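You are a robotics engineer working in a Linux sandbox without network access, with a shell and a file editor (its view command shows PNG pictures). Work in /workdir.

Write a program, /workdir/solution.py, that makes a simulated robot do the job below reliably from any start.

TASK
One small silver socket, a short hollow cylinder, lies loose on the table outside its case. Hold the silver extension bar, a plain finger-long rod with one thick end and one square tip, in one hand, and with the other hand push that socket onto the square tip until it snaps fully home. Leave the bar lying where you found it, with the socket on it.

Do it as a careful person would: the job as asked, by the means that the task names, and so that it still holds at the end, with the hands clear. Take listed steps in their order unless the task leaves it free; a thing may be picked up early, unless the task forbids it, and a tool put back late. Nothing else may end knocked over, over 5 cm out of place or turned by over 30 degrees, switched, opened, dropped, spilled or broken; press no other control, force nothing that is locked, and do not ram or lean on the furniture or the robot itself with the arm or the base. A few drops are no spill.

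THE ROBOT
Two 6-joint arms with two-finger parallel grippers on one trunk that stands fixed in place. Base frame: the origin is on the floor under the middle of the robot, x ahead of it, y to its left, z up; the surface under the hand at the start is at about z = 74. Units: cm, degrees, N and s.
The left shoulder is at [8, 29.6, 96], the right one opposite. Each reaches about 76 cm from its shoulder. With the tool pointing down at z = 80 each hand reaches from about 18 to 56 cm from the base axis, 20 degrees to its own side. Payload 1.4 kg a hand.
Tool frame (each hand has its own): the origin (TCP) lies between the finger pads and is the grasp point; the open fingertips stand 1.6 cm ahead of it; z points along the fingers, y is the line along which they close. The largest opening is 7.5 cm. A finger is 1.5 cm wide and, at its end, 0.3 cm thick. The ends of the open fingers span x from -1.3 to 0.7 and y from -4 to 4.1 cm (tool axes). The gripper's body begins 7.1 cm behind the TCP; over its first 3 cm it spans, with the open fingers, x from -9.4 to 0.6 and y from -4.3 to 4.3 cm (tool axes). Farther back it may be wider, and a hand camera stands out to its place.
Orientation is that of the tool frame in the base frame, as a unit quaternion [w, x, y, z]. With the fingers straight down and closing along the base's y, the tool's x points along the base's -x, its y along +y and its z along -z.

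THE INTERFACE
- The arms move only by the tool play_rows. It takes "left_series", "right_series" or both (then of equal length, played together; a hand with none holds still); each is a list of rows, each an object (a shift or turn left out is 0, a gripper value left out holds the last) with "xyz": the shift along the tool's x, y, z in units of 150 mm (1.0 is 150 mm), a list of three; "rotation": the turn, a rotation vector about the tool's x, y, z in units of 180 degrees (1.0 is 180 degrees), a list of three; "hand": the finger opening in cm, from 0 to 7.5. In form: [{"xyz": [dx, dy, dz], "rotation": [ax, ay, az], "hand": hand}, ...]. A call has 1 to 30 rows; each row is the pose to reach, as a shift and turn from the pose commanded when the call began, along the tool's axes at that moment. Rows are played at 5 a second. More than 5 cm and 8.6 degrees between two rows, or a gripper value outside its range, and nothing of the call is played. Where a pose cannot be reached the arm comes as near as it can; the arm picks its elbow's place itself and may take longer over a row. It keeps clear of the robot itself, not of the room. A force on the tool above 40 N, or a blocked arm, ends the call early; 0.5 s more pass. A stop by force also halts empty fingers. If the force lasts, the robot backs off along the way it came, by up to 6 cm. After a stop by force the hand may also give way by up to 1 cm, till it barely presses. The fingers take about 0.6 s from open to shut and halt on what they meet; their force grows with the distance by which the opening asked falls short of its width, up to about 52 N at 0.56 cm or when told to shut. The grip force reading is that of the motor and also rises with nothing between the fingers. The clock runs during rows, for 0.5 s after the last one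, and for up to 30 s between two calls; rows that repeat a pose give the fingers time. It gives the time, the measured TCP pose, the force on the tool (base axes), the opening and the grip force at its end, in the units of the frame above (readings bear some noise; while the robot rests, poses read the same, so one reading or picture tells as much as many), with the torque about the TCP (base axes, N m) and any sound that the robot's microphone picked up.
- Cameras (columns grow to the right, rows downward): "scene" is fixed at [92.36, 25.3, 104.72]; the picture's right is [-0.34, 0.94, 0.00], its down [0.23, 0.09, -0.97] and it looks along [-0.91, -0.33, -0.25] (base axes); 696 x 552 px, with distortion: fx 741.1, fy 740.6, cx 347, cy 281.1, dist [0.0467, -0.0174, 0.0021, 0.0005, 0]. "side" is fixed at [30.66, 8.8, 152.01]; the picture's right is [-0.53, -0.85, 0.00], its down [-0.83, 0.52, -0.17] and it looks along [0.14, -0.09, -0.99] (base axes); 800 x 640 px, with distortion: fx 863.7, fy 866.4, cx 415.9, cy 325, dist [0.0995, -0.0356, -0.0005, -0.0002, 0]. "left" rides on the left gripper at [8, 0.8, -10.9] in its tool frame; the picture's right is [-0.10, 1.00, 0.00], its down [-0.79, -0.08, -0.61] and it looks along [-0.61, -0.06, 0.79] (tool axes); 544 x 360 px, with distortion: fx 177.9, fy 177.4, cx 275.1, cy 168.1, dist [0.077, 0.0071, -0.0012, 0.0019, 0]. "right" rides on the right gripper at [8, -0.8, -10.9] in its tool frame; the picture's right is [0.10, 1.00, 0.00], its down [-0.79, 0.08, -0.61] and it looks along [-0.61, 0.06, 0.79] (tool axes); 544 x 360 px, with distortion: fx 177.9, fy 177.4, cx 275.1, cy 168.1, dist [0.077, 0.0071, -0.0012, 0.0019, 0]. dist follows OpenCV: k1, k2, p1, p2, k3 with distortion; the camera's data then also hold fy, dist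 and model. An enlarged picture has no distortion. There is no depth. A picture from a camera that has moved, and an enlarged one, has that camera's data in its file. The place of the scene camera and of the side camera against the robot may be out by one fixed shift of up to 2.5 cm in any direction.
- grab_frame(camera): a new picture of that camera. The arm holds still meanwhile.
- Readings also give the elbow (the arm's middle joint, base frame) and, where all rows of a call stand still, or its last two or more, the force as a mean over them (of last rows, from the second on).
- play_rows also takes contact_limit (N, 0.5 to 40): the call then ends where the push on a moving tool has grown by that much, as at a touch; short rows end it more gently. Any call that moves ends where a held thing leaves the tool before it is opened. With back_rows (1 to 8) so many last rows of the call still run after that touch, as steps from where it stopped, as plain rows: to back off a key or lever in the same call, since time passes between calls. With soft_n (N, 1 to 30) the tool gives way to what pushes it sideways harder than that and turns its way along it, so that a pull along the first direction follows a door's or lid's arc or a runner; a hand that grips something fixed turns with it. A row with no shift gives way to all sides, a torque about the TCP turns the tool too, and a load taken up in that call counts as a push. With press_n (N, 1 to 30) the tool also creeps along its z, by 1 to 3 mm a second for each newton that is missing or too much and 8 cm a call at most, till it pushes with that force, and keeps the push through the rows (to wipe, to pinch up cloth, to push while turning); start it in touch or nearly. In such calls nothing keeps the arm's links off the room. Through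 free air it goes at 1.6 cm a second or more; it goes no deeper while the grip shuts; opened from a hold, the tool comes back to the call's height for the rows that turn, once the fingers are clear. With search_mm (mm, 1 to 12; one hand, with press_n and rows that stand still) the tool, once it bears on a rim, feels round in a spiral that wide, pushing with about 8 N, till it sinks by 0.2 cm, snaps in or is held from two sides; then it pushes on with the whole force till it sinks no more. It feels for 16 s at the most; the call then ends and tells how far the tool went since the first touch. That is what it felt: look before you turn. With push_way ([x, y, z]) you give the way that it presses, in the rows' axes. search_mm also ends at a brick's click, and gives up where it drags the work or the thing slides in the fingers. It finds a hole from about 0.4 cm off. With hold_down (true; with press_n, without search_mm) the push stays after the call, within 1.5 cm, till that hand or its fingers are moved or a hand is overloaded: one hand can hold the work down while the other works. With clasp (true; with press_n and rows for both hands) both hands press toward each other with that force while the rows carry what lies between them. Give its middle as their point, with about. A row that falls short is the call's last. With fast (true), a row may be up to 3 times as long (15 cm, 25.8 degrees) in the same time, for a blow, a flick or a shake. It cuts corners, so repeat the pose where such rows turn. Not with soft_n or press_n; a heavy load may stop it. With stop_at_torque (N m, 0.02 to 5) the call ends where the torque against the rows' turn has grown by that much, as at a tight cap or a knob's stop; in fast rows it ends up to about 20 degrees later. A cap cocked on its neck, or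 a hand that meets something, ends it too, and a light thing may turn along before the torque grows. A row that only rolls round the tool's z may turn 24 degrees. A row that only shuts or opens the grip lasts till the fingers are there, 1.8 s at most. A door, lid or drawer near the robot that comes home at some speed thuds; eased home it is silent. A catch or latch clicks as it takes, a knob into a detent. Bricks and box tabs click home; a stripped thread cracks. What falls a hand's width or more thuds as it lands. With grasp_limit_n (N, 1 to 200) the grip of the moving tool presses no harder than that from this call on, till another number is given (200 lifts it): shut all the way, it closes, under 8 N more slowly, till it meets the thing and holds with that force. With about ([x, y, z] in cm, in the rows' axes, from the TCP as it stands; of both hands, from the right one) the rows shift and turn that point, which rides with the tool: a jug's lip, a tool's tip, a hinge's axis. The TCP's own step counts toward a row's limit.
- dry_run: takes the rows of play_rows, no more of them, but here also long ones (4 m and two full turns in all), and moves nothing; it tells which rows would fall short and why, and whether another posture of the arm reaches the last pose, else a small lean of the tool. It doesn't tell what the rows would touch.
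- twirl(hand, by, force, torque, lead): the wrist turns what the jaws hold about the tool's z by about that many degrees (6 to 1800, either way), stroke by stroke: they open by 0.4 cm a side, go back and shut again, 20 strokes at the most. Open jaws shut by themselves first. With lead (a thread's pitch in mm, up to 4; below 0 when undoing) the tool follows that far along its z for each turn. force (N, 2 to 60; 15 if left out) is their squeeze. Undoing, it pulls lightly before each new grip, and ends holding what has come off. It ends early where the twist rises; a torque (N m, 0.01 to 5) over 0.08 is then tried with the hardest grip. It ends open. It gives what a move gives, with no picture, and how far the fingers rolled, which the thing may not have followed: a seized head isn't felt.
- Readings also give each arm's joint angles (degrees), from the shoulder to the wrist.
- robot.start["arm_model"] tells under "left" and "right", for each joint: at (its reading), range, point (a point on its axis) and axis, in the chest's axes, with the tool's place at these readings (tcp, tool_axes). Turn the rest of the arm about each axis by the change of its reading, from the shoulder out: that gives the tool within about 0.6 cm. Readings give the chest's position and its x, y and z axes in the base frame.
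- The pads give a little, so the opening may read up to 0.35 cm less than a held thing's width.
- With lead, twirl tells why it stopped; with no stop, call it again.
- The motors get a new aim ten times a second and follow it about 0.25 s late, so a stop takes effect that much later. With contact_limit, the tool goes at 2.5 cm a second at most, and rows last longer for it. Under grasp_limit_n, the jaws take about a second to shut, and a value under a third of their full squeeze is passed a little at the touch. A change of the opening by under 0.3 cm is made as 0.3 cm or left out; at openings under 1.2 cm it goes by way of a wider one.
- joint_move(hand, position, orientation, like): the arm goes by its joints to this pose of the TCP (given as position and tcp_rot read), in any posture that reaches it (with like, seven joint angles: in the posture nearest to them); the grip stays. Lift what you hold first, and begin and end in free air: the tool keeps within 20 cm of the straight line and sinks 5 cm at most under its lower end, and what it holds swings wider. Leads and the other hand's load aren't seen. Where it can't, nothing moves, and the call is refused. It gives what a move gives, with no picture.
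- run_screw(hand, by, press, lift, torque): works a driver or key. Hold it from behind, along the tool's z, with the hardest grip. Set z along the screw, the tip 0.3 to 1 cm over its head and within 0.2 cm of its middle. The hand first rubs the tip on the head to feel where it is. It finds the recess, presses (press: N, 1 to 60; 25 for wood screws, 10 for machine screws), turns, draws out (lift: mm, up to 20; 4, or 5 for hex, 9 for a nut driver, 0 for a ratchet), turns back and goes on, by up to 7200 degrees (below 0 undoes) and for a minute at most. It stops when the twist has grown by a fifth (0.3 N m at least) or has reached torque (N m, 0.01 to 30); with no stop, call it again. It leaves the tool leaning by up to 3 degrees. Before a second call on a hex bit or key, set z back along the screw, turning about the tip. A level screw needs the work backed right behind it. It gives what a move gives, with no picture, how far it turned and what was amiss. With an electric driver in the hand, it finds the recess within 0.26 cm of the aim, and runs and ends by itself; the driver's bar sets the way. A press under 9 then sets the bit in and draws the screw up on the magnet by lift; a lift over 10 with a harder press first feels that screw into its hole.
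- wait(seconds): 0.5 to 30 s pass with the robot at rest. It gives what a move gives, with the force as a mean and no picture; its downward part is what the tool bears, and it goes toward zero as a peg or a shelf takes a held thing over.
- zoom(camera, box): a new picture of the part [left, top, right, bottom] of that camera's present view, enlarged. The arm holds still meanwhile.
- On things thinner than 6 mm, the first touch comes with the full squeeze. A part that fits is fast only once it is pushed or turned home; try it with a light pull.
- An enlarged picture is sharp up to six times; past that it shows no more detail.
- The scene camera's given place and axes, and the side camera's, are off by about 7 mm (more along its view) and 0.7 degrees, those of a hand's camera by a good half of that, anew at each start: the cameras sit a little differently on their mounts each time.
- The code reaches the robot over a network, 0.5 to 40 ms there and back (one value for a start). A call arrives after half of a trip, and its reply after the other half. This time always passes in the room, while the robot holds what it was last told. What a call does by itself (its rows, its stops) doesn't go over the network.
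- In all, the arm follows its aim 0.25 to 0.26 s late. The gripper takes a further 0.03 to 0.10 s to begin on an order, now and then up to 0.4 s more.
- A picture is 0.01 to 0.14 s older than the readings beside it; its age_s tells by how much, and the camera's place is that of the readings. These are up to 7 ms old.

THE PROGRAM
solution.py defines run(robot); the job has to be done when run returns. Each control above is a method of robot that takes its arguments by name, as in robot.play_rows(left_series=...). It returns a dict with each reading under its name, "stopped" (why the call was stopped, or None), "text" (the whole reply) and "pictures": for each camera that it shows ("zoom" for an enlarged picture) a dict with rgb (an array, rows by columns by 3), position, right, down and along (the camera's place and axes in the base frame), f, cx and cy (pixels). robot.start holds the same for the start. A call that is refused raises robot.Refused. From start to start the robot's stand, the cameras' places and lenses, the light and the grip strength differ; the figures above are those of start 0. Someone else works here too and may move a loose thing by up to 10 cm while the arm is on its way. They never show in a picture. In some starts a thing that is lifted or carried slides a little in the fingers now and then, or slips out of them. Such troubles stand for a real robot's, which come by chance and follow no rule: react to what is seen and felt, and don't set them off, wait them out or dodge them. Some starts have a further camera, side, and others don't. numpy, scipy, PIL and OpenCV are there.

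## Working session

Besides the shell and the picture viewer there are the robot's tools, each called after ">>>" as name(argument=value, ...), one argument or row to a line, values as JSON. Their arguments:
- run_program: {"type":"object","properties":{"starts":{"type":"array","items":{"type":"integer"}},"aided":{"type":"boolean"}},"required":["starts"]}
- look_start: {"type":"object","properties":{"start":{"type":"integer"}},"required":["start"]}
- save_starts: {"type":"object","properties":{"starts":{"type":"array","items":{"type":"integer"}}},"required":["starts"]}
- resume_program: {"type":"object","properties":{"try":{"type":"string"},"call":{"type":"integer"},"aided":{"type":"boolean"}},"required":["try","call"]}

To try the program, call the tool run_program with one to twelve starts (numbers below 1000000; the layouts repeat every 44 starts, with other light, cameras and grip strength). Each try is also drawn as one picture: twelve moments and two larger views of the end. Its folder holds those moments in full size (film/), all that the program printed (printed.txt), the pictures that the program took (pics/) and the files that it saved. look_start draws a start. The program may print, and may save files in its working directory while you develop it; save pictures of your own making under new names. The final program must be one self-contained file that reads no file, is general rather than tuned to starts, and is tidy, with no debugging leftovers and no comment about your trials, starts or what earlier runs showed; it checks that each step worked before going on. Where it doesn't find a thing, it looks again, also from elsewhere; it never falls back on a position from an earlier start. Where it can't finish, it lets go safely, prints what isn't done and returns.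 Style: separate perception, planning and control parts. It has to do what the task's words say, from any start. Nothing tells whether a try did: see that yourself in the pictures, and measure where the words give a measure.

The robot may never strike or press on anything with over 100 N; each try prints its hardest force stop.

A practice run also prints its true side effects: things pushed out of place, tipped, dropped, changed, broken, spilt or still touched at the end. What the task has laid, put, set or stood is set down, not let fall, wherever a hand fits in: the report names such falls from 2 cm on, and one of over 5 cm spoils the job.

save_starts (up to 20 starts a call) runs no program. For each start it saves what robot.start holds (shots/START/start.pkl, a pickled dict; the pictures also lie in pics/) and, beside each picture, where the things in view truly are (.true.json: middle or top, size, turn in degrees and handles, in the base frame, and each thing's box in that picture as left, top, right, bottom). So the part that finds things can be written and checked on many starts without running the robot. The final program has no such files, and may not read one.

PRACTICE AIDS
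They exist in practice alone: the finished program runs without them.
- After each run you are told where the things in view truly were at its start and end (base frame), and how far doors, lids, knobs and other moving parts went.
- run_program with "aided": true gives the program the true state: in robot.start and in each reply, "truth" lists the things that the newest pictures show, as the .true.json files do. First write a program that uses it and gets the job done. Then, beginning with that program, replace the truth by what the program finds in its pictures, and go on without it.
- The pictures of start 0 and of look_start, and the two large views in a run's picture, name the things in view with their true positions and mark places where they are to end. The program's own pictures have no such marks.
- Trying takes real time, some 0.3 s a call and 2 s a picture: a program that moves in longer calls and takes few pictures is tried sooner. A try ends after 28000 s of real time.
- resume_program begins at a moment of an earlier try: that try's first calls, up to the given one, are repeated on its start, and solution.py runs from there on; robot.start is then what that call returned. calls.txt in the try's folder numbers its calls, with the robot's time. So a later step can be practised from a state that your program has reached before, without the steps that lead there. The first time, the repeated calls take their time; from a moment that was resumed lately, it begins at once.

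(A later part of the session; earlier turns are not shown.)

```bash
cd /workdir; cat src/i_*.py
```

```text
# ======================================================================================
# Control: finding, taking and laying down
# ======================================================================================

class Handler:
    """What one hand does with one part."""

    # Height over the grasp, opening, tolerance of the move, and the miss that still lets the hand go on.
    DESCENT = ((9.0, 7.5, 3.0, 4.0), (5.0, 5.5, 0.6, 2.0), (2.5, 4.0, 0.2, 1.0),
               (1.0, 3.4, 0.15, 0.7), (0.3, 3.0, 0.08, 0.5), (0.0, 3.0, 0.08, 0.45))

    def __init__(self, rig, camera, thing):
        self.rig, self.camera, self.thing = rig, camera, thing
        self.hand, self.arm = thing.hand, rig.arms[thing.hand]

    def rise(self, height):
        goal = raised(self.rig.tool(self.hand), height)
        self.rig.move({self.hand: goal}, pace=1.2)
        self.rig.settle(self.hand, goal, 1.2, tries=2)

    def back_off(self, distance):
        """Draws the hand back along the axis of its part."""
        tool = self.rig.commanded[self.hand]
        self.rig.move({self.hand: shifted(tool, -distance * (tool @ hold_pose(self.thing.part))[:3, 2])}, pace=1.2)

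    def clear_table(self, height):
        shortfall = TABLE_Z + 1.3 + height - self.rig.tool(self.hand)[2, 3]
        if shortfall > 2.0:
            self.rise(shortfall)

    def stand_by(self):
        height = 14.0 if self.thing.held is None else CARRY_HEIGHT
        goal = waiting_pose(self.hand, height)
        if apart(self.rig.commanded[self.hand], goal, 10.0) > 2.0:
            self.clear_table(min(height, 9.0))
            self.rig.move({self.hand: goal})

    def sight(self, poses, doubt, rolls=(0.0,), part=None):
        """Looks at the part near some poses in one place; gives the best fit, in the base frame."""
        part, tool = part or self.thing.part, self.rig.tool(self.hand)
        picture = self.camera.look_at(part, inverse(tool) @ poses[0], 1.3 + 2 * doubt)
        fit = self.camera.locate(picture, part, inverse(tool) @ poses, self.rig.opening(self.hand),
                                 (doubt, doubt, min(1.0 + 5 * doubt, 5.0), 6.0), rolls)
        return fit._replace(pose=tool @ fit.pose)

    def sight_either_way(self, lying, doubt):
        part = self.thing.part
        return self.sight([lying, reversed_pose(part, lying)], doubt, part.rolls())

    def survey(self):
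        """The likeliest fit of the part in the camera's present view of the table, in the base frame."""
        camera, part, tool, opening = self.camera, self.thing.part, self.rig.tool(self.hand), self.rig.opening(self.hand)
        camera.calibrate(opening)
        eye, fits = tool @ camera.mount, []
        for spot in glinting_spots(camera.zoom([camera.matrix[0, 2], 0.0], 2.5), eye, part):
            picture = camera.zoom(*camera.framing(transform(inverse(tool), [spot]), part.length / 2 + 1.5))
            fits.append(camera.locate(picture, part, inverse(tool) @ rough_poses(picture, eye, part, spot),
                                      opening, (0.2, 0.25, 5.0, 10.0, 1.8), part.rolls()[::2]))
        fit = max(fits, key=lambda fit: fit.score, default=NO_FIT)
        return fit._replace(pose=tool @ fit.pose)

    def candidates(self):
        """Poses at which the part may lie, as seen from one lookout after another."""
        for lookout in lookouts(self.arm, self.thing.place):
            self.clear_table(9.0)
            self.rig.move({self.hand: lookout}, 7.5, 3.5)
            fit = self.survey()
            if fit.score > SEEN - 0.1:
                fit = self.sight_either_way(levelled(self.thing.part, fit.pose), 0.8)
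            if fit.score > SEEN - 0.05:
                yield levelled(self.thing.part, fit.pose)

    def approach(self, lying, wanted):
        """Brings the open fingers round the part, looking at each step; tells the hold, or None if the part is lost."""
        rig, part, step = self.rig, self.thing.part, 0
        for _ in range(len(self.DESCENT) + 7):
            height, opening, tolerance, allowed = self.DESCENT[step]
            if step < 2:
                hold = reaching_hold(self.arm, part, lying, wanted)
            if hold is None:
                return None
            before = rig.tool(self.hand)
            rig.reach(self.hand, raised(grasp_pose(part, lying, hold), height), tolerance, opening)
            doubt = min(0.15 + 0.12 * apart(before, rig.tool(self.hand), 10.0), 1.7)
            if step == 0:
                self.camera.calibrate(rig.opening(self.hand))
            fit = self.sight_either_way(lying, doubt) if step < 2 else self.sight([lying], doubt)
            if fit.score < SEEN:
                return None
            lying = self.thing.place = fit.pose
            step += apart(rig.tool(self.hand), raised(grasp_pose(part, lying, hold), height), 4.0) < allowed
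            if step == len(self.DESCENT):
                return hold
        return None

    def take(self, wanted):
        """Finds the part and shuts the fingers on it."""
        thing = self.thing
        thing.hold = next(filter(None, (self.approach(lying, wanted) for lying in self.candidates())), None)
        if thing.hold is None:
            raise Setback(f"the {thing.part.name} was not found within reach")
        roll = roll_in_hand(inverse(self.rig.tool(self.hand)) @ thing.place)
        thing.held = hold_pose(thing.part, thing.hold) @ screw(roll)
        self.rig.grip(self.hand, 0.0, 6)

    def has_lost_it(self):
        """Notes where the held part is, and whether the fingers have shut on nothing."""
        thing = self.thing
        if thing.held is not None:
            thing.place = self.rig.tool(self.hand) @ thing.held
            if self.rig.opening(self.hand) < thing.part.radius:
                thing.held = thing.hold = None
        return thing.held is None

    def check_hold(self):
        """Measures how the part lies in the fingers."""
        thing = self.thing
        if self.has_lost_it():
            raise Setback(f"the {thing.part.name} is not in the fingers")
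        fit = self.sight([thing.place], 0.35, np.radians([-15, 0, 15]))
        if fit.score > SEEN:
            thing.held = inverse(self.rig.tool(self.hand)) @ fit.pose
        if fit.score < SEEN or (thing.hold and apart(unrolled(thing.held), hold_pose(thing.part, thing.hold), 2.0) > 1.0):
            thing.hold = None

    def lay_down(self, lying):
        thing, hand = self.thing, self.hand
        goal = release_pose(thing, lying)
        self.clear_table(CARRY_HEIGHT)
        self.rig.move({hand: raised(goal, CARRY_HEIGHT)})
        self.rig.reach(hand, raised(goal, 1.2), 0.15)
        self.rig.lower(hand, 1.2)
        thing.held, thing.hold, thing.place = None, None, lying
        for opening in (1.9, 2.4, 3.2):
            self.rig.grip(hand, opening, 3)
        self.rise(5.5)


# ======================================================================================
# Control: joining the parts
# ======================================================================================

class Joiner:
    """What both hands do together."""

    PRELOAD, OFFSET, TILT = 2.5, 0.32, 8.5  # of the tip as it lands on the socket: N, cm and degrees
    SWEEPS = (((2.3, 0.3), 0.0), ((0.6, 2.3), 0.0), ((2.3, 1.0), 3.0), ((1.0, 2.3), -3.0), ((1.2, 1.2), 0.0))

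    def __init__(self, rig, cameras, bar, socket):
        self.rig, self.cameras, self.bar, self.socket = rig, cameras, bar, socket
        self.pair = self.pressing = None

    def meet(self):
        """Brings the hands into each other's view, twisted so that the two squares agree."""
        rig, bar, socket = self.rig, self.bar, self.socket
        for _ in range(3):
            meeting = Meeting(rig.arms, bar, socket)
            distant = meeting.tools(16.0, meeting.ASIDE)
            for hand in sorted(HANDS, key=lambda hand: SIDE[hand] * rig.commanded[hand][1, 3]):
                rig.move({hand: distant[hand]})
            rig.move(meeting.tools(5.0, meeting.ASIDE))
            self.pair = Pair(rig, self.cameras, bar, socket)
            self.pair.look(HEX_ROLLS)
            if abs(Meeting.twist_for(bar, socket) - meeting.twist) < 10 * DEGREE:
                return
            rig.move(distant)
        raise Setback("the roll of the squares is not clear")

    def line_up(self):
        """Brings the socket's square hole in front of the tip."""
        socket = self.socket
        for gap, tolerance, drift in ((4.0, 0.4, 0.6), (1.5, 0.2, 0.15)):
            self.rig.reach(socket.hand, self.pair.socket_tool(gap), tolerance, point=on_axis(socket.held, SOCKET.length))
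            self.pair.loosen_skew(drift, 3 * drift)
            self.pair.look()
        self.pressing = Pressing(self.rig, self.pair)

    def press(self, *legs):
        self.rig.play(self.pressing.paths(*legs))
        return self.pair.misfit()

    def land(self):
        """Sets the tip down tilted and off centre, so that one corner dips into the hole; gives the gap then read."""
        stance = {"offset": self.OFFSET, "tilt": self.TILT}
        for _ in range(7):
            misfit = self.press(touch(6, gap=1.5, **stance), touch(5, **stance), touch(4, self.PRELOAD, **stance))
            if misfit[:2].min() > 0.09 and misfit[:2].max() < 0.62:
                return misfit[2]
            self.pressing.trim[3:5] += 0.85 * (self.OFFSET - misfit[:2])
        raise Setback("the tip could not be set on the socket")

    def engage(self):
        """Slides the dipped corner to the hole's corner, straightens up, and tries whether the tip goes deeper."""
        rim = self.land()
        misfit = self.press(*[touch(4, self.PRELOAD, side, tilt=self.TILT, roll=roll) for side, roll in self.SWEEPS])
        if np.abs(misfit[:2]).max() < 0.4:
            misfit = self.press(touch(10, 3.5, (1.0, 1.0)), touch(3, 5.0), touch(3, 8.0), touch(1, 8.0))
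            if misfit[2] < rim - 0.5 and np.abs(misfit[:2]).max() < 0.45:
                return
        self.press(touch(8, gap=1.5))
        raise Setback("the tip did not find the hole")

    def press_home(self):
        """Presses till the socket snaps, and tries it with a light pull."""
        for force in (24.0, 30.0):
            pressed = self.press(touch(10, force), touch(4, force), touch(9, self.PRELOAD), touch(2, self.PRELOAD))[2]
            if self.rig.snapped:
                break
        self.rig.snapped = self.press(touch(4, -4.0), touch(1, -4.0))[2] < pressed + 1.3
        if not self.rig.snapped:
            raise Setback("the socket did not snap home")
        self.press(touch(4, 1.0), touch(2))


# ======================================================================================
# Control: the job
# ======================================================================================

class Job:
    TRIES = 16

    def __init__(self, robot):
        self.rig = Rig(robot)
        self.cameras = {hand: Camera(robot, hand, self.rig.reported(hand)) for hand in HANDS}
        self.bar, self.socket = Thing(BAR, "left"), Thing(SOCKET, "right")
        self.handlers = {thing.hand: Handler(self.rig, self.cameras[thing.hand], thing)
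                         for thing in (self.bar, self.socket)}
        self.home = self.home_hold = None

    def fetch(self, thing, wanted):
        """Gets a part into its hand with the wanted hold, by way of a handier place if need be."""
        handler = self.handlers[thing.hand]
        for _ in range(3):
            if thing.hold == wanted:
                return
            self.handlers[OTHER[thing.hand]].stand_by()
            if thing.held is not None:
                handler.lay_down(handy_place(handler.arm, thing, wanted))
            handler.take(wanted)
            if thing is self.bar and self.home is None:
                self.home, self.home_hold = thing.place, thing.hold
            handler.rise(CARRY_HEIGHT)
            handler.check_hold()
        if thing.hold != wanted:
            raise Setback(f"the {thing.part.name} is not held well")

    def join(self):
        self.fetch(self.bar, WORKING_HOLD)
        self.fetch(self.socket, WORKING_HOLD)
        joiner = Joiner(self.rig, self.cameras, self.bar, self.socket)
        joiner.meet()
        joiner.line_up()
        joiner.engage()
        joiner.press_home()

    def take_stock(self):
        """Finds out what the hands hold, leaves a fitted socket to the bar, and takes the hands apart."""
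        rig, bar, socket = self.rig, self.bar, self.socket
        bar_handler, socket_handler = self.handlers[bar.hand], self.handlers[socket.hand]
        bar.part = FITTED_BAR if rig.snapped else BAR
        bar_is_loose, socket_is_loose = bar_handler.has_lost_it(), socket_handler.has_lost_it()
        if rig.snapped and not socket_is_loose:
            if bar_is_loose:
                bar_handler.back_off(4.0)
                bar_handler.stand_by()
                socket_handler.lay_down(lying_at(SOCKET, socket.place[:2, 3], heading_of(socket.place)))
            else:
                socket.held = socket.hold = None
                rig.grip(socket.hand, 4.0, 5)
        if apart(*map(rig.tool, HANDS), 0.0) < 14.0:
            socket_handler.back_off(5.0)
        for handler in self.handlers.values():
            if handler.thing.held is not None:
                handler.check_hold()

    def put_back(self):
        """Lays the bar where it was found, and looks whether it lies there with the socket on it."""
        bar, handler = self.bar, self.handlers[self.bar.hand]
        self.fetch(bar, self.home_hold)
        self.handlers[self.socket.hand].stand_by()
        handler.lay_down(self.home)
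        fitted, bare = (handler.sight([self.home], 1.0, BAR.rolls(), part) for part in (FITTED_BAR, BAR))
        if bare.score > max(fitted.score + 0.05, SEEN):
            self.rig.snapped = False
            raise Setback("the socket has come off the bar")
        if fitted.score < SEEN or apart(upright(fitted.pose), upright(self.home), 5.0) > 2.5:
            raise Setback("the bar does not lie where it was found")

    def let_go(self):
        """Lays down whatever is still held, and takes both hands clear."""
        for thing in (self.socket, self.bar):
            handler = self.handlers[thing.hand]
            if not handler.has_lost_it():
                self.handlers[OTHER[thing.hand]].stand_by()
                at_home = thing is self.bar and thing.hold == self.home_hold
                handler.lay_down(self.home if at_home else handy_place(handler.arm, thing, WORKING_HOLD))
        for handler in self.handlers.values():
            handler.stand_by()

    def work(self):
        self.take_stock()
        if not self.rig.snapped:
            self.join()
            self.take_stock()
        self.put_back()


def persist(steps, tries):
    """Runs the steps till they get through, and tells whether they did."""
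    for _ in range(tries):
        try:
            for step in steps:
                step()
            return True
        except Setback as setback:
            print("Setback:", setback)
    return False


def run(robot):
    job = Job(robot)
    done = persist([job.work], Job.TRIES)
    persist([job.take_stock, job.let_go], 4)
    if done:
        print("The socket is on the bar, and the bar lies where it was found.")
    elif job.rig.snapped:
        print("Not done: the socket is on the bar, but the bar was not seen back in its place.")
    else:
        print("Not done: the socket is not on the bar.")
```

```bash
cd /workdir; cat dev/hooks.py; cat dev/faults.py; cat dev/mkfaults.py; cat dev/build.sh
```

```text
# ---- development hooks
import pickle, time, sys, builtins
np.set_printoptions(precision=2, suppress=True, linewidth=200)
LOG = []
def log(*a):
    LOG.append(' '.join(str(x) for x in a)); open('log.txt', 'a').write(LOG[-1] + '\n')
class Proxy:
    def __init__(s, robot, calls=0):
        s._r = robot; s.calls = calls; s.start = robot.start; s.Refused = robot.Refused; s.truth = {}; s.clock = 0; s.trace = []
    def __getattr__(s, name):
        f = getattr(s._r, name)
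        def call(**kw):
            r = f(**kw); s.calls += 1; s.clock = r.get('clock', s.clock)
            for t in r.get('truth') or []:
                if t['name'] in ('extension bar', '10 mm socket'): s.truth[t['name']] = t
            if name == 'zoom' and r.get('truth'):
                tt = [(t['name'][:3], t.get('centre'), t.get('yaw'), t.get('tilt')) for t in r['truth'] if t['name'] in ('extension bar', '10 mm socket')]
                if tt: log(f'  truth #{s.calls} t={s.clock}', tt)
            ex = [l for l in r['text'].split('\n') if l and not l.startswith(('left_', 'right_', 'clock', 'chest', 'right joints allow', 'left joints allow'))]
            if name != 'zoom':
                s.trace.append((s.calls, {k: v for k, v in r.items() if k not in ('pictures', 'truth', 'text')}))
                if ex or r['stopped']: log(f'#{s.calls} t={s.clock}', r['stopped'], [e[:200] for e in ex])
            return r
        return call
PX = [None]
_fit_shape = fit_shape
_Picture_init = Picture.__init__
def _pinit(self, data): _Picture_init(self, data); self.call = PX[0].calls if PX[0] else 0
Picture.__init__ = _pinit
def resumed(robot, path):
    import re
    PX[0] = Proxy(robot, int(re.search(r'state_(\d+)', path).group(1))); st = Unpick(open('/workdir/runs/' + path, 'rb')).load(); JOB[0] = st[0]; return st
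def fit_shape(picture, shape, expected, covariance, pivot=0.0, hides=None, rolls=(0.0,)):
    t = time.process_time(); fit, roll = _fit_shape(picture, shape, expected, covariance, pivot, hides, rolls)
    if not hasattr(picture, 'fits'): picture.fits = []
    picture.fits.append((shape, fit, hides))
    im = cv2.resize(cv2.cvtColor(picture.rgb, cv2.COLOR_RGB2BGR), None, fx=1.5, fy=1.5, interpolation=cv2.INTER_CUBIC)
    best = {}
    for sh, f, h in picture.fits:
        k = getattr(sh, 'name', 'fingers')
        if k not in best or f.score > best[k][1].score: best[k] = (sh, f, h)
    for i, (sh, f, h) in enumerate(best.values()):
        e = Search(picture, sh, f.pose, np.eye(6), 0, h).edges(f.pose)
        for p in picture.pixels(transform(f.pose, e.points)):
            if np.abs(p).max() < 5000: cv2.circle(im, tuple(int(v) for v in ((p + .5) * 1.5 - .5) * 4), 4, (0, 255, 0) if i == 0 else (0, 0, 255), -1, cv2.LINE_AA, 2)
    cv2.putText(im, ' '.join(f'{f.score:.2f}' for _, f, _ in picture.fits), (5, 530), 0, .9, (255, 0, 255), 2)
    cv2.imwrite(f'o{picture.call:03d}.jpg', im)
    d = steps_from(expected @ screw(roll), pivot, fit.pose)
    log(f'  fit #{picture.call} {getattr(shape, "name", "fingers")} {fit.score:.2f} roll {np.degrees(roll):.0f} d {d[:3]} {np.degrees(d[3:]).round(1)}')
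    return fit, roll
_spots = glinting_spots
def glinting_spots(picture, eye, part, *a, **k):
    S = _spots(picture, eye, part, *a, **k); log(f'  spots #{PX[0].calls} {part.name}', [p[:2].tolist() for p in S]); return S
def brief(pair):
    m = pair.misfit(); return f'{m[:3]} {np.degrees(m[3:]).round(1)}'
_look = Pair.look
def look(self, *a, **k):
    before = brief(self)
    try: _look(self, *a, **k)
    finally: log(f' look #{PX[0].calls} {before} -> {brief(self)}')
Pair.look = look
class Pick(pickle.Pickler):
    def persistent_id(s, o):
        if isinstance(o, Proxy): return 'robot'
        for n in ('BAR', 'SOCKET', 'FITTED_BAR'):
            if o is globals()[n]: return n
        if isinstance(o, type) and globals().get(o.__name__) is o: return o.__name__
class Unpick(pickle.Unpickler):
    def persistent_load(s, n): return PX[0] if n == 'robot' else globals()[n]
def checkpoint(name, *state):
    try: Pick(open(f'state_{PX[0].calls}_{name}.pkl', 'wb')).dump(state)
    except Exception as e: log('no checkpoint', repr(e))
JOB = [None]
_job_init = Job.__init__
def _ji(self, robot): _job_init(self, robot); JOB[0] = self
Job.__init__ = _ji
def traced(cls, name):
    f = getattr(cls, name)
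    def g(self, *a, **k):
        log(f'{name} #{PX[0].calls} t={PX[0].clock}', getattr(self, 'hand', '')); checkpoint(name, JOB[0], self, *a)
        r = f(self, *a, **k)
        if name == 'check_hold' and self.thing.held is not None:
            d = steps_from(hold_pose(self.thing.part), 0, unrolled(self.thing.held)); log('  held', self.hand, d[:3], np.degrees(d[3:]).round(1), 'roll', round(np.degrees(roll_in_hand(self.thing.held))), self.thing.hold and HOLDS.index(self.thing.hold))
        return r
    setattr(cls, name, g)
for _c, _ns in ((Handler, 'take check_hold lay_down'), (Joiner, 'meet engage press_home'), (Job, 'take_stock put_back')):
    for _n in _ns.split(): traced(_c, _n)
def print(*a): log('PRINT', f'#{PX[0].calls}', *a); builtins.print(*[str(x)[:90] for x in a])
_run = run
def run(robot):
    PX[0] = Proxy(robot)
    try: _run(PX[0])
    finally:
        pickle.dump(PX[0].trace, open('trace.pkl', 'wb')); log('end', PX[0].calls, PX[0].clock, 'cpu', round(time.process_time()))
CUR = [None]
_pressing_init = Pressing.__init__
def _pi(self, rig, pair): _pressing_init(self, rig, pair); CUR[0] = (self, pair); self.fresh = False; log('  pressing from', brief(pair))
Pressing.__init__ = _pi
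_paths = Pressing.paths
def _pp(self, *legs): self.fresh = True; self.legs = legs; return _paths(self, *legs)
Pressing.paths = _pp
_play = Rig.play
def _pl(self, *a, **k):
    _play(self, *a, **k)
    if CUR[0] and CUR[0][0].fresh:
        pr, pair = CUR[0]; pr.fresh = False
        log(f'  press #{PX[0].calls} F {pr.last[:3]} trim {pr.trim[3:6]} -> {brief(pair)}')
Rig.play = _pl


# ---- fault injection (development only): the fault is chosen by the start's right-hand position
import os
FAULTS = FAULT_LIST
def pick_fault():
    os.makedirs('/tmp/faultclaims', exist_ok=True)
    key = tuple(PX[0].start['right_position']) + tuple(PX[0].start['left_position'])
    return FAULTS[key] if key in FAULTS else None
def drop(rig, hand):
    rig.grip(hand, 3.0, 3); rig.grip(hand, 0.0, 4); log('FAULT drop', hand); raise Setback('injected drop')
def once(cls, name, before=None, after=None):
    f = getattr(cls, name); state = [True]
    def g(self, *a, **k):
        if before and state[0]: state[0] = False; before(self)
        r = f(self, *a, **k)
        if after and state[0]: state[0] = False; after(self)
        return r
    setattr(cls, name, g)
def displace(job, thing, xy, heading):
    h = job.handlers[thing.hand]; job.handlers[OTHER[thing.hand]].stand_by()
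    h.take(WORKING_HOLD); h.rise(3.0); h.check_hold()
    goal = lying_at(thing.part, xy, heading * DEGREE)
    hold = reaching_hold(h.arm, thing.part, goal, WORKING_HOLD); log('FAULT displace', xy, heading, hold and HOLDS.index(hold))
    if hold != thing.hold:
        h.lay_down(handy_place(h.arm, thing, hold)); h.take(hold); h.rise(3.0); h.check_hold()
    h.lay_down(goal); thing.place = None; h.stand_by(); log('FAULT displaced')
_work = Job.work
def work(self):
    if not hasattr(self, 'faulted'):
        self.faulted = True; fault = pick_fault(); builtins.print('fault', fault)
        if fault == 'socket at meet': once(Joiner, 'line_up', before=lambda s: drop(s.rig, 'right'))
        if fault == 'bar at engage': once(Joiner, 'engage', after=lambda s: drop(s.rig, 'left'))
        if fault == 'socket at engage': once(Joiner, 'engage', after=lambda s: drop(s.rig, 'right'))
        if fault == 'bar after snap': once(Joiner, 'press_home', after=lambda s: drop(s.rig, 'left'))
        if fault == 'bar on way home': once(Job, 'put_back', before=lambda s: drop(s.rig, 'left'))
        if fault == 'bar at line up': once(Joiner, 'engage', before=lambda s: drop(s.rig, 'left'))
        if isinstance(fault, tuple): displace(self, getattr(self, fault[0]), fault[1], fault[2])
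    _work(self)
Job.work = work
import sys,pickle
F=eval(sys.argv[1]); out={}
for s,f in F.items():
    d=pickle.load(open(f'/workdir/shots/{s}/start.pkl','rb')); out[tuple(d['right_position'])+tuple(d['left_position'])]=f
assert len(out)==len(F)
open('/workdir/dev/faults_now.py','w').write(open('/workdir/dev/faults.py').read().replace('FAULT_LIST',repr(out)))
#!/bin/bash
# usage: build.sh [extra dev files]  -> solution.py
cd /workdir
python3 - "$@" <<'P'
import sys,glob
parts=[open(f).read().strip('\n') for f in sorted(glob.glob('src/*.py'))]
text='\n\n\n'.join(parts)+'\n'
open('dev/full.py','w').write(text)
for f in sys.argv[1:]: text+=open('dev/'+f).read()
open('solution.py','w').write(text)
compile(text,'solution.py','exec')
P
```

```bash
cd /workdir; ls runs/032_start36 | head -30; wc -l runs/032_start36/log.txt; grep -n PRINT runs/032_start36/log.txt | head -30; cut -c1-200 runs/032_start36/log.txt | sed -n 1,20p
```

```text
calls.txt
film
film.png
log.txt
o003.jpg
o005.jpg
o006.jpg
o007.jpg
o008.jpg
o010.jpg
o011.jpg
o014.jpg
o017.jpg
o021.jpg
o030.jpg
o039.jpg
o043.jpg
o046.jpg
o048.jpg
o049.jpg
o050.jpg
o051.jpg
o053.jpg
o054.jpg
o056.jpg
o059.jpg
o062.jpg
o071.jpg
o075.jpg
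o078.jpg
1342 runs/032_start36/log.txt
133:PRINT #99 Setback: injected drop
144:PRINT #103 Setback: stopped in row 9 (left hand): the held thing left the tool
229:PRINT #136 Setback: the bar was not found within reach
314:PRINT #167 Setback: the bar was not found within reach
399:PRINT #198 Setback: the bar was not found within reach
484:PRINT #229 Setback: the bar was not found within reach
569:PRINT #260 Setback: the bar was not found within reach
654:PRINT #291 Setback: the bar was not found within reach
739:PRINT #322 Setback: the bar was not found within reach
824:PRINT #353 Setback: the bar was not found within reach
909:PRINT #384 Setback: the bar was not found within reach
994:PRINT #415 Setback: the bar was not found within reach
1079:PRINT #446 Setback: the bar was not found within reach
1164:PRINT #477 Setback: the bar was not found within reach
1249:PRINT #508 Setback: the bar was not found within reach
1334:PRINT #539 Setback: the bar was not found within reach
1341:PRINT #556 Not done: the socket is not on the bar.
take_stock #0 t=0 
take #1 t=3.8 left
  truth #3 t=5.7 [('ext', [48.0, 1.2, 74.7], 0.0, 92), ('10 ', [44.7, -5.0, 74.8], -90.0, 90)]
  fit #3 fingers 0.65 roll 0 d [ 0.02  0.6  -0.66] [0. 0. 0.]
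  truth #4 t=5.7 [('ext', [48.0, 1.2, 74.7], 0.0, 92), ('10 ', [44.7, -5.0, 74.8], -90.0, 90)]
  spots #4 bar [[47.0, 1.5], [43.5, -5.0], [53.25, -19.25]]
  truth #5 t=5.7 [('ext', [48.0, 1.2, 74.7], 0.0, 92), ('10 ', [44.7, -5.0, 74.8], -90.0, 90)]
  fit #5 bar 0.42 roll 90 d [ 0.06 -0.17  0.28] [-8.7  0.  -0.3]
  fit #5 bar 0.54 roll 60 d [-0.08  0.1   0.81] [-1.8 -0.8 -2.1]
  fit #5 bar 0.44 roll 90 d [0.1  0.17 0.61] [ 19.  -10.9   9.4]
  fit #5 bar 0.38 roll 150 d [-0.08 -0.75  1.95] [-2.7 -2.8 18. ]
  truth #6 t=5.7 [('ext', [48.0, 1.2, 74.7], 0.0, 92), ('10 ', [44.7, -5.0, 74.8], -90.0, 90)]
  fit #6 bar 0.14 roll 90 d [0.04 0.1  1.06] [ 1.8 -0.3 -5.8]
  fit #6 bar 0.19 roll 0 d [ 0.01 -0.13  1.33] [ 4.1 -2.2 -5.7]
  fit #6 bar 0.12 roll 0 d [-0.56 -1.44  1.94] [ 2.9 -2.3 -2.4]
  fit #6 bar 0.09 roll 120 d [-0.28 -0.61  1.55] [-0.  -6.3  0.2]
  truth #7 t=5.7 [('ext', [48.0, 1.2, 74.7], 0.0, 92), ('10 ', [44.7, -5.0, 74.8], -90.0, 90)]
  fit #7 bar 0.32 roll 150 d [-1.02 -0.42  2.45] [ 5.1  5.  17.6]
  fit #7 bar 0.22 roll 30 d [-1.98 -1.12  3.7 ] [ 1.3 -4.7  1.9]
  fit #7 bar 0.16 roll 60 d [ 0.28  0.24 -0.55] [-6.  -0.4  2.2]
```

```bash
cd /workdir; cut -c1-200 runs/032_start36/log.txt | sed -n 125,232p
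```

```text
 look #93 [0.   0.   1.57] [ 0.1  0.1 -0.3] -> [ 0.   -0.03  1.64] [ 0.1  0.2 -0.1]
  pressing from [ 0.   -0.03  1.64] [ 0.1  0.2 -0.1]
engage #93 t=102.1 
  press #94 F [0.  0.  2.5] trim [-0.    0.03 -1.64] -> [-0.71  0.12 -0.04] [-7.6  8.4 -2. ]
  press #95 F [0.  0.  2.5] trim [ 0.87  0.21 -1.64] -> [ 0.41  0.57 -0.22] [-7.8  8.7 -1.7]
  press #96 F [1.2 1.2 2.5] trim [ 0.87  0.21 -1.64] -> [-0.09  0.07 -0.33] [-7.5  8.2 -2.3]
  press #97 F [0. 0. 8.] trim [ 0.87  0.21 -1.64] -> [-0.11  0.13 -1.01] [ 1.9  0.3 -1.8]
FAULT drop left
PRINT #99 Setback: injected drop
take_stock #99 t=120.9 
check_hold #100 t=122.9 left
  truth #101 t=122.9 [('ext', [38.3, 7.7, 79.3], 21.0, 86), ('10 ', [40.4, 3.7, 79.5], 30.0, 93)]
  fit #101 bar 0.20 roll -15 d [ 0.02 -0.08  0.74] [-2.2 -0.3  3.1]
  held left [0.16 0.02 0.02] [-0.   0.2  0.8] roll 159 None
check_hold #101 t=122.9 right
  truth #102 t=122.9 [('ext', [38.3, 7.7, 79.3], 21.0, 87), ('10 ', [40.4, 3.7, 79.5], 30.0, 93)]
  fit #102 socket 0.65 roll 0 d [-0.01 -0.03 -0.01] [8.2 0.1 0.8]
  held right [-0.11 -0.01 -0.01] [-0.   8.2  0.6] roll -1 0
#103 t=126.0 stopped in row 9 (left hand): the held thing left the tool; the commanded pose is now the measured one ['heard: thud', 'stopped in row 9 (left hand): the held thing left the tool; the com
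PRINT #103 Setback: stopped in row 9 (left hand): the held thing left the tool
take_stock #103 t=126.0 
check_hold #103 t=126.0 right
  truth #104 t=126.0 [('ext', [23.9, 19.1, 74.7], 69.0, 93), ('10 ', [37.6, -13.5, 78.7], -4.0, 84)]
  fit #104 socket 0.65 roll 0 d [ 0.01 -0.02  0.01] [ 2.5  0.6 -0.9]
  held right [-0.13 -0.01 -0.03] [ 0.  10.6 -0.2] roll -2 0
take #105 t=128.3 left
  truth #108 t=133.0 [('ext', [23.9, 19.1, 74.7], 69.0, 93), ('10 ', [34.6, -24.6, 78.8], -29.0, 80)]
  fit #108 fingers 0.74 roll 0 d [ 0.01  0.6  -0.67] [0. 0. 0.]
  truth #109 t=133.0 [('ext', [23.9, 19.1, 74.7], 69.0, 93), ('10 ', [34.6, -24.6, 78.8], -29.0, 80)]
  spots #109 bar []
  truth #111 t=135.6 [('ext', [23.9, 19.1, 74.7], 69.0, 93), ('10 ', [34.6, -24.7, 78.8], -29.0, 80)]
  fit #111 fingers 0.65 roll 0 d [ 0.02  0.61 -0.67] [0. 0. 0.]
  truth #112 t=135.6 [('ext', [23.9, 19.1, 74.7], 69.0, 93), ('10 ', [34.6, -24.7, 78.8], -29.0, 80)]
  spots #112 bar [[58.0, -24.5], [53.0, -19.25], [60.0, -15.25]]
  truth #113 t=135.6 [('ext', [23.9, 19.1, 74.7], 69.0, 93), ('10 ', [34.6, -24.7, 78.8], -29.0, 80)]
  fit #113 bar 0.19 roll 0 d [-0.7   0.29  1.78] [ 9.9 -2.   6.8]
  fit #113 bar 0.17 roll 60 d [-1.01 -0.45  1.73] [-2.3  2.1  2.9]
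  fit #113 bar 0.19 roll 120 d [ 0.62 -0.01 -1.2 ] [-0.8  0.6 -2.6]
  fit #113 bar 0.16 roll 60 d [-0.99  0.01  1.47] [-2.7 -1.   1.2]
  truth #114 t=135.6 [('ext', [23.9, 19.1, 74.7], 69.0, 93), ('10 ', [34.6, -24.7, 78.8], -29.0, 80)]
  fit #114 bar 0.32 roll 60 d [-0.95 -0.4   2.49] [ 5.   4.6 17.1]
  fit #114 bar 0.22 roll 60 d [-0.87 -0.33  1.63] [-4.6 -4.6 -1.2]
  fit #114 bar 0.15 roll 60 d [-0.3  -0.28  0.37] [-6.7 -2.8  0.2]
  fit #114 bar 0.18 roll 120 d [ 0.63  0.65 -2.04] [-16.8  -8.    2.1]
  truth #115 t=135.6 [('ext', [23.9, 19.1, 74.7], 69.0, 93), ('10 ', [34.6, -24.7, 78.8], -29.0, 80)]
  fit #115 bar 0.20 roll 120 d [-0.61 -0.09  1.48] [-9.   1.9  6.3]
  fit #115 bar 0.25 roll 120 d [ 0.55  0.7  -2.33] [-5.4 -8.3 -9.1]
  fit #115 bar 0.22 roll 30 d [-0.13  0.25  0.49] [5.4 2.8 6.5]
  fit #115 bar 0.16 roll 0 d [ 0.5   0.41 -2.37] [ 8.6 -2.7 -0.3]
  truth #116 t=135.6 [('ext', [23.9, 19.1, 74.7], 69.0, 93), ('10 ', [34.6, -24.7, 78.8], -29.0, 80)]
  fit #116 bar 0.37 roll 120 d [-0.22 -0.15  0.52] [ 3.9 -6.2 -2. ]
  fit #116 bar 0.22 roll 120 d [-1.22 -1.59 -0.15] [ 1.5 -2.4  0.3]
  truth #118 t=145.8 [('ext', [23.9, 19.1, 74.7], 69.0, 93), ('10 ', [34.6, -24.7, 78.8], -29.0, 80)]
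  fit #118 fingers 0.67 roll 0 d [ 0.02  0.61 -0.68] [0. 0. 0.]
  truth #119 t=145.8 [('ext', [23.9, 19.1, 74.7], 69.0, 93), ('10 ', [34.6, -24.7, 78.8], -29.0, 80)]
  spots #119 bar []
  truth #121 t=148.3 [('ext', [23.9, 19.1, 74.7], 69.0, 93), ('10 ', [34.6, -24.7, 78.8], -29.0, 80)]
  fit #121 fingers 0.74 roll 0 d [ 0.01  0.6  -0.66] [0. 0. 0.]
  truth #122 t=148.3 [('ext', [23.9, 19.1, 74.7], 69.0, 93), ('10 ', [34.6, -24.7, 78.8], -29.0, 80)]
  spots #122 bar [[44.25, 25.75]]
  truth #123 t=148.3 [('ext', [23.9, 19.1, 74.7], 69.0, 93), ('10 ', [34.6, -24.7, 78.8], -29.0, 80)]
  fit #123 bar 0.12 roll 0 d [ 0.59 -0.07  1.07] [ 4.5 -1.5  0.4]
  fit #123 bar 0.09 roll 60 d [ 0.06 -0.01  0.25] [ 2.4  0.3 -1. ]
  fit #123 bar 0.11 roll 60 d [ 0.08 -0.05  0.36] [-0.1  4.2  2.7]
  fit #123 bar 0.10 roll 150 d [0.36 0.02 0.42] [ 1.6 -0.1  2.6]
  truth #125 t=154.8 [('ext', [23.9, 19.1, 74.7], 69.0, 93), ('10 ', [34.6, -24.7, 78.8], -29.0, 80)]
  fit #125 fingers 0.53 roll 0 d [ 0.02  0.61 -0.68] [0. 0. 0.]
  truth #126 t=154.8 [('ext', [23.9, 19.1, 74.7], 69.0, 93), ('10 ', [34.6, -24.7, 78.8], -29.0, 80)]
  spots #126 bar [[35.5, -30.0], [53.75, -14.0]]
  truth #127 t=154.8 [('ext', [23.9, 19.1, 74.7], 69.0, 93), ('10 ', [34.6, -24.7, 78.8], -29.0, 80)]
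  fit #127 bar 0.22 roll 30 d [ 0.47  0.34 -1.07] [6.4 3.2 5.9]
  fit #127 bar 0.21 roll 60 d [ 0.17  0.38 -0.24] [ 7.  -7.7  7.4]
  fit #127 bar 0.20 roll 90 d [-0.4  -0.08  0.38] [ 5.6 -4.2 -2.2]
  fit #127 bar 0.23 roll 0 d [-0.19  0.26 -0.35] [-9.8 -4.9 -3.2]
  truth #128 t=154.8 [('ext', [23.9, 19.1, 74.7], 69.0, 93), ('10 ', [34.6, -24.7, 78.8], -29.0, 80)]
  fit #128 bar 0.32 roll 60 d [0.41 0.21 2.61] [-3.4 -1.5  4.3]
  fit #128 bar 0.21 roll 0 d [0.22 0.1  1.11] [-0.5  0.7  1.8]
  fit #128 bar 0.20 roll 150 d [ 0.02  0.31 -1.83] [-9.2 -4.3  7.7]
  fit #128 bar 0.19 roll 0 d [ 0.02  0.27 -0.54] [6.4 1.4 3.9]
  truth #129 t=154.8 [('ext', [23.9, 19.1, 74.7], 69.0, 93), ('10 ', [34.6, -24.7, 78.8], -29.0, 80)]
  fit #129 bar 0.36 roll 60 d [-0.21 -0.14  0.55] [-0.2 -5.2  1.4]
  fit #129 bar 0.25 roll 45 d [0.14 0.01 0.3 ] [-1.7  3.6 -1.3]
  truth #131 t=163.4 [('ext', [23.9, 19.1, 74.7], 69.0, 93), ('10 ', [34.6, -24.7, 78.8], -29.0, 80)]
  fit #131 fingers 0.65 roll 0 d [ 0.02  0.61 -0.67] [0. 0. 0.]
  truth #132 t=163.4 [('ext', [23.9, 19.1, 74.7], 69.0, 93), ('10 ', [34.6, -24.7, 78.8], -29.0, 80)]
  spots #132 bar [[73.5, 20.75], [53.75, -16.25], [65.75, -11.5]]
  truth #133 t=163.4 [('ext', [23.9, 19.1, 74.7], 69.0, 93), ('10 ', [34.6, -24.7, 78.8], -29.0, 80)]
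  fit #133 bar 0.22 roll 90 d [0.08 0.03 0.18] [-4.7  0.5  1.5]
  fit #133 bar 0.20 roll 60 d [-0.    0.06 -0.29] [ 0.5 -0.6  0.6]
  fit #133 bar 0.14 roll 30 d [ 0.53 -0.12  1.14] [0.2 2.  1.1]
  fit #133 bar 0.19 roll 150 d [ 1.03 -0.31  1.42] [-0.1 -2.9 -6.7]
  truth #134 t=163.4 [('ext', [23.9, 19.1, 74.7], 69.0, 93), ('10 ', [34.6, -24.7, 78.8], -29.0, 80)]
  fit #134 bar 0.31 roll 120 d [-0.56 -0.17  1.06] [-1.8 -0.7 -2.2]
  fit #134 bar 0.22 roll 60 d [-0.91 -1.05  1.97] [ 1.2 -4.3 -4.8]
  fit #134 bar 0.16 roll 90 d [ 0.14  0.19 -0.59] [ 2.8 -1.7  2.7]
  fit #134 bar 0.20 roll 150 d [-0.43 -0.49  1.05] [ -7.7 -13.1   9.3]
  truth #135 t=163.4 [('ext', [23.9, 19.1, 74.7], 69.0, 93), ('10 ', [34.6, -24.7, 78.9], -29.0, 80)]
  fit #135 bar 0.26 roll 0 d [ 0.17  0.29 -0.5 ] [ 1.5 -5.6 -8.3]
  fit #135 bar 0.23 roll 150 d [ 0.08  0.14 -1.39] [ 4.   3.1 -6.1]
  fit #135 bar 0.17 roll 30 d [-0.41 -0.36  1.74] [-1.2 -4.3 -4.7]
  fit #135 bar 0.14 roll 90 d [-2.5  -1.11  5.05] [ 6.9 -3.4  0.1]
  truth #136 t=163.4 [('ext', [23.9, 19.1, 74.7], 69.0, 93), ('10 ', [34.6, -24.7, 78.9], -29.0, 80)]
  fit #136 bar 0.34 roll 30 d [-1.16  0.36 -0.46] [-6.8 -1.8 -2.3]
  fit #136 bar 0.22 roll 150 d [-0.29 -0.02  0.17] [-0.5 -6.3  0.9]
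PRINT #136 Setback: the bar was not found within reach
take_stock #136 t=163.4 
check_hold #136 t=163.4 right
  truth #137 t=163.4 [('ext', [23.9, 19.1, 74.7], 69.0, 93), ('10 ', [34.6, -24.7, 78.9], -29.0, 80)]
```

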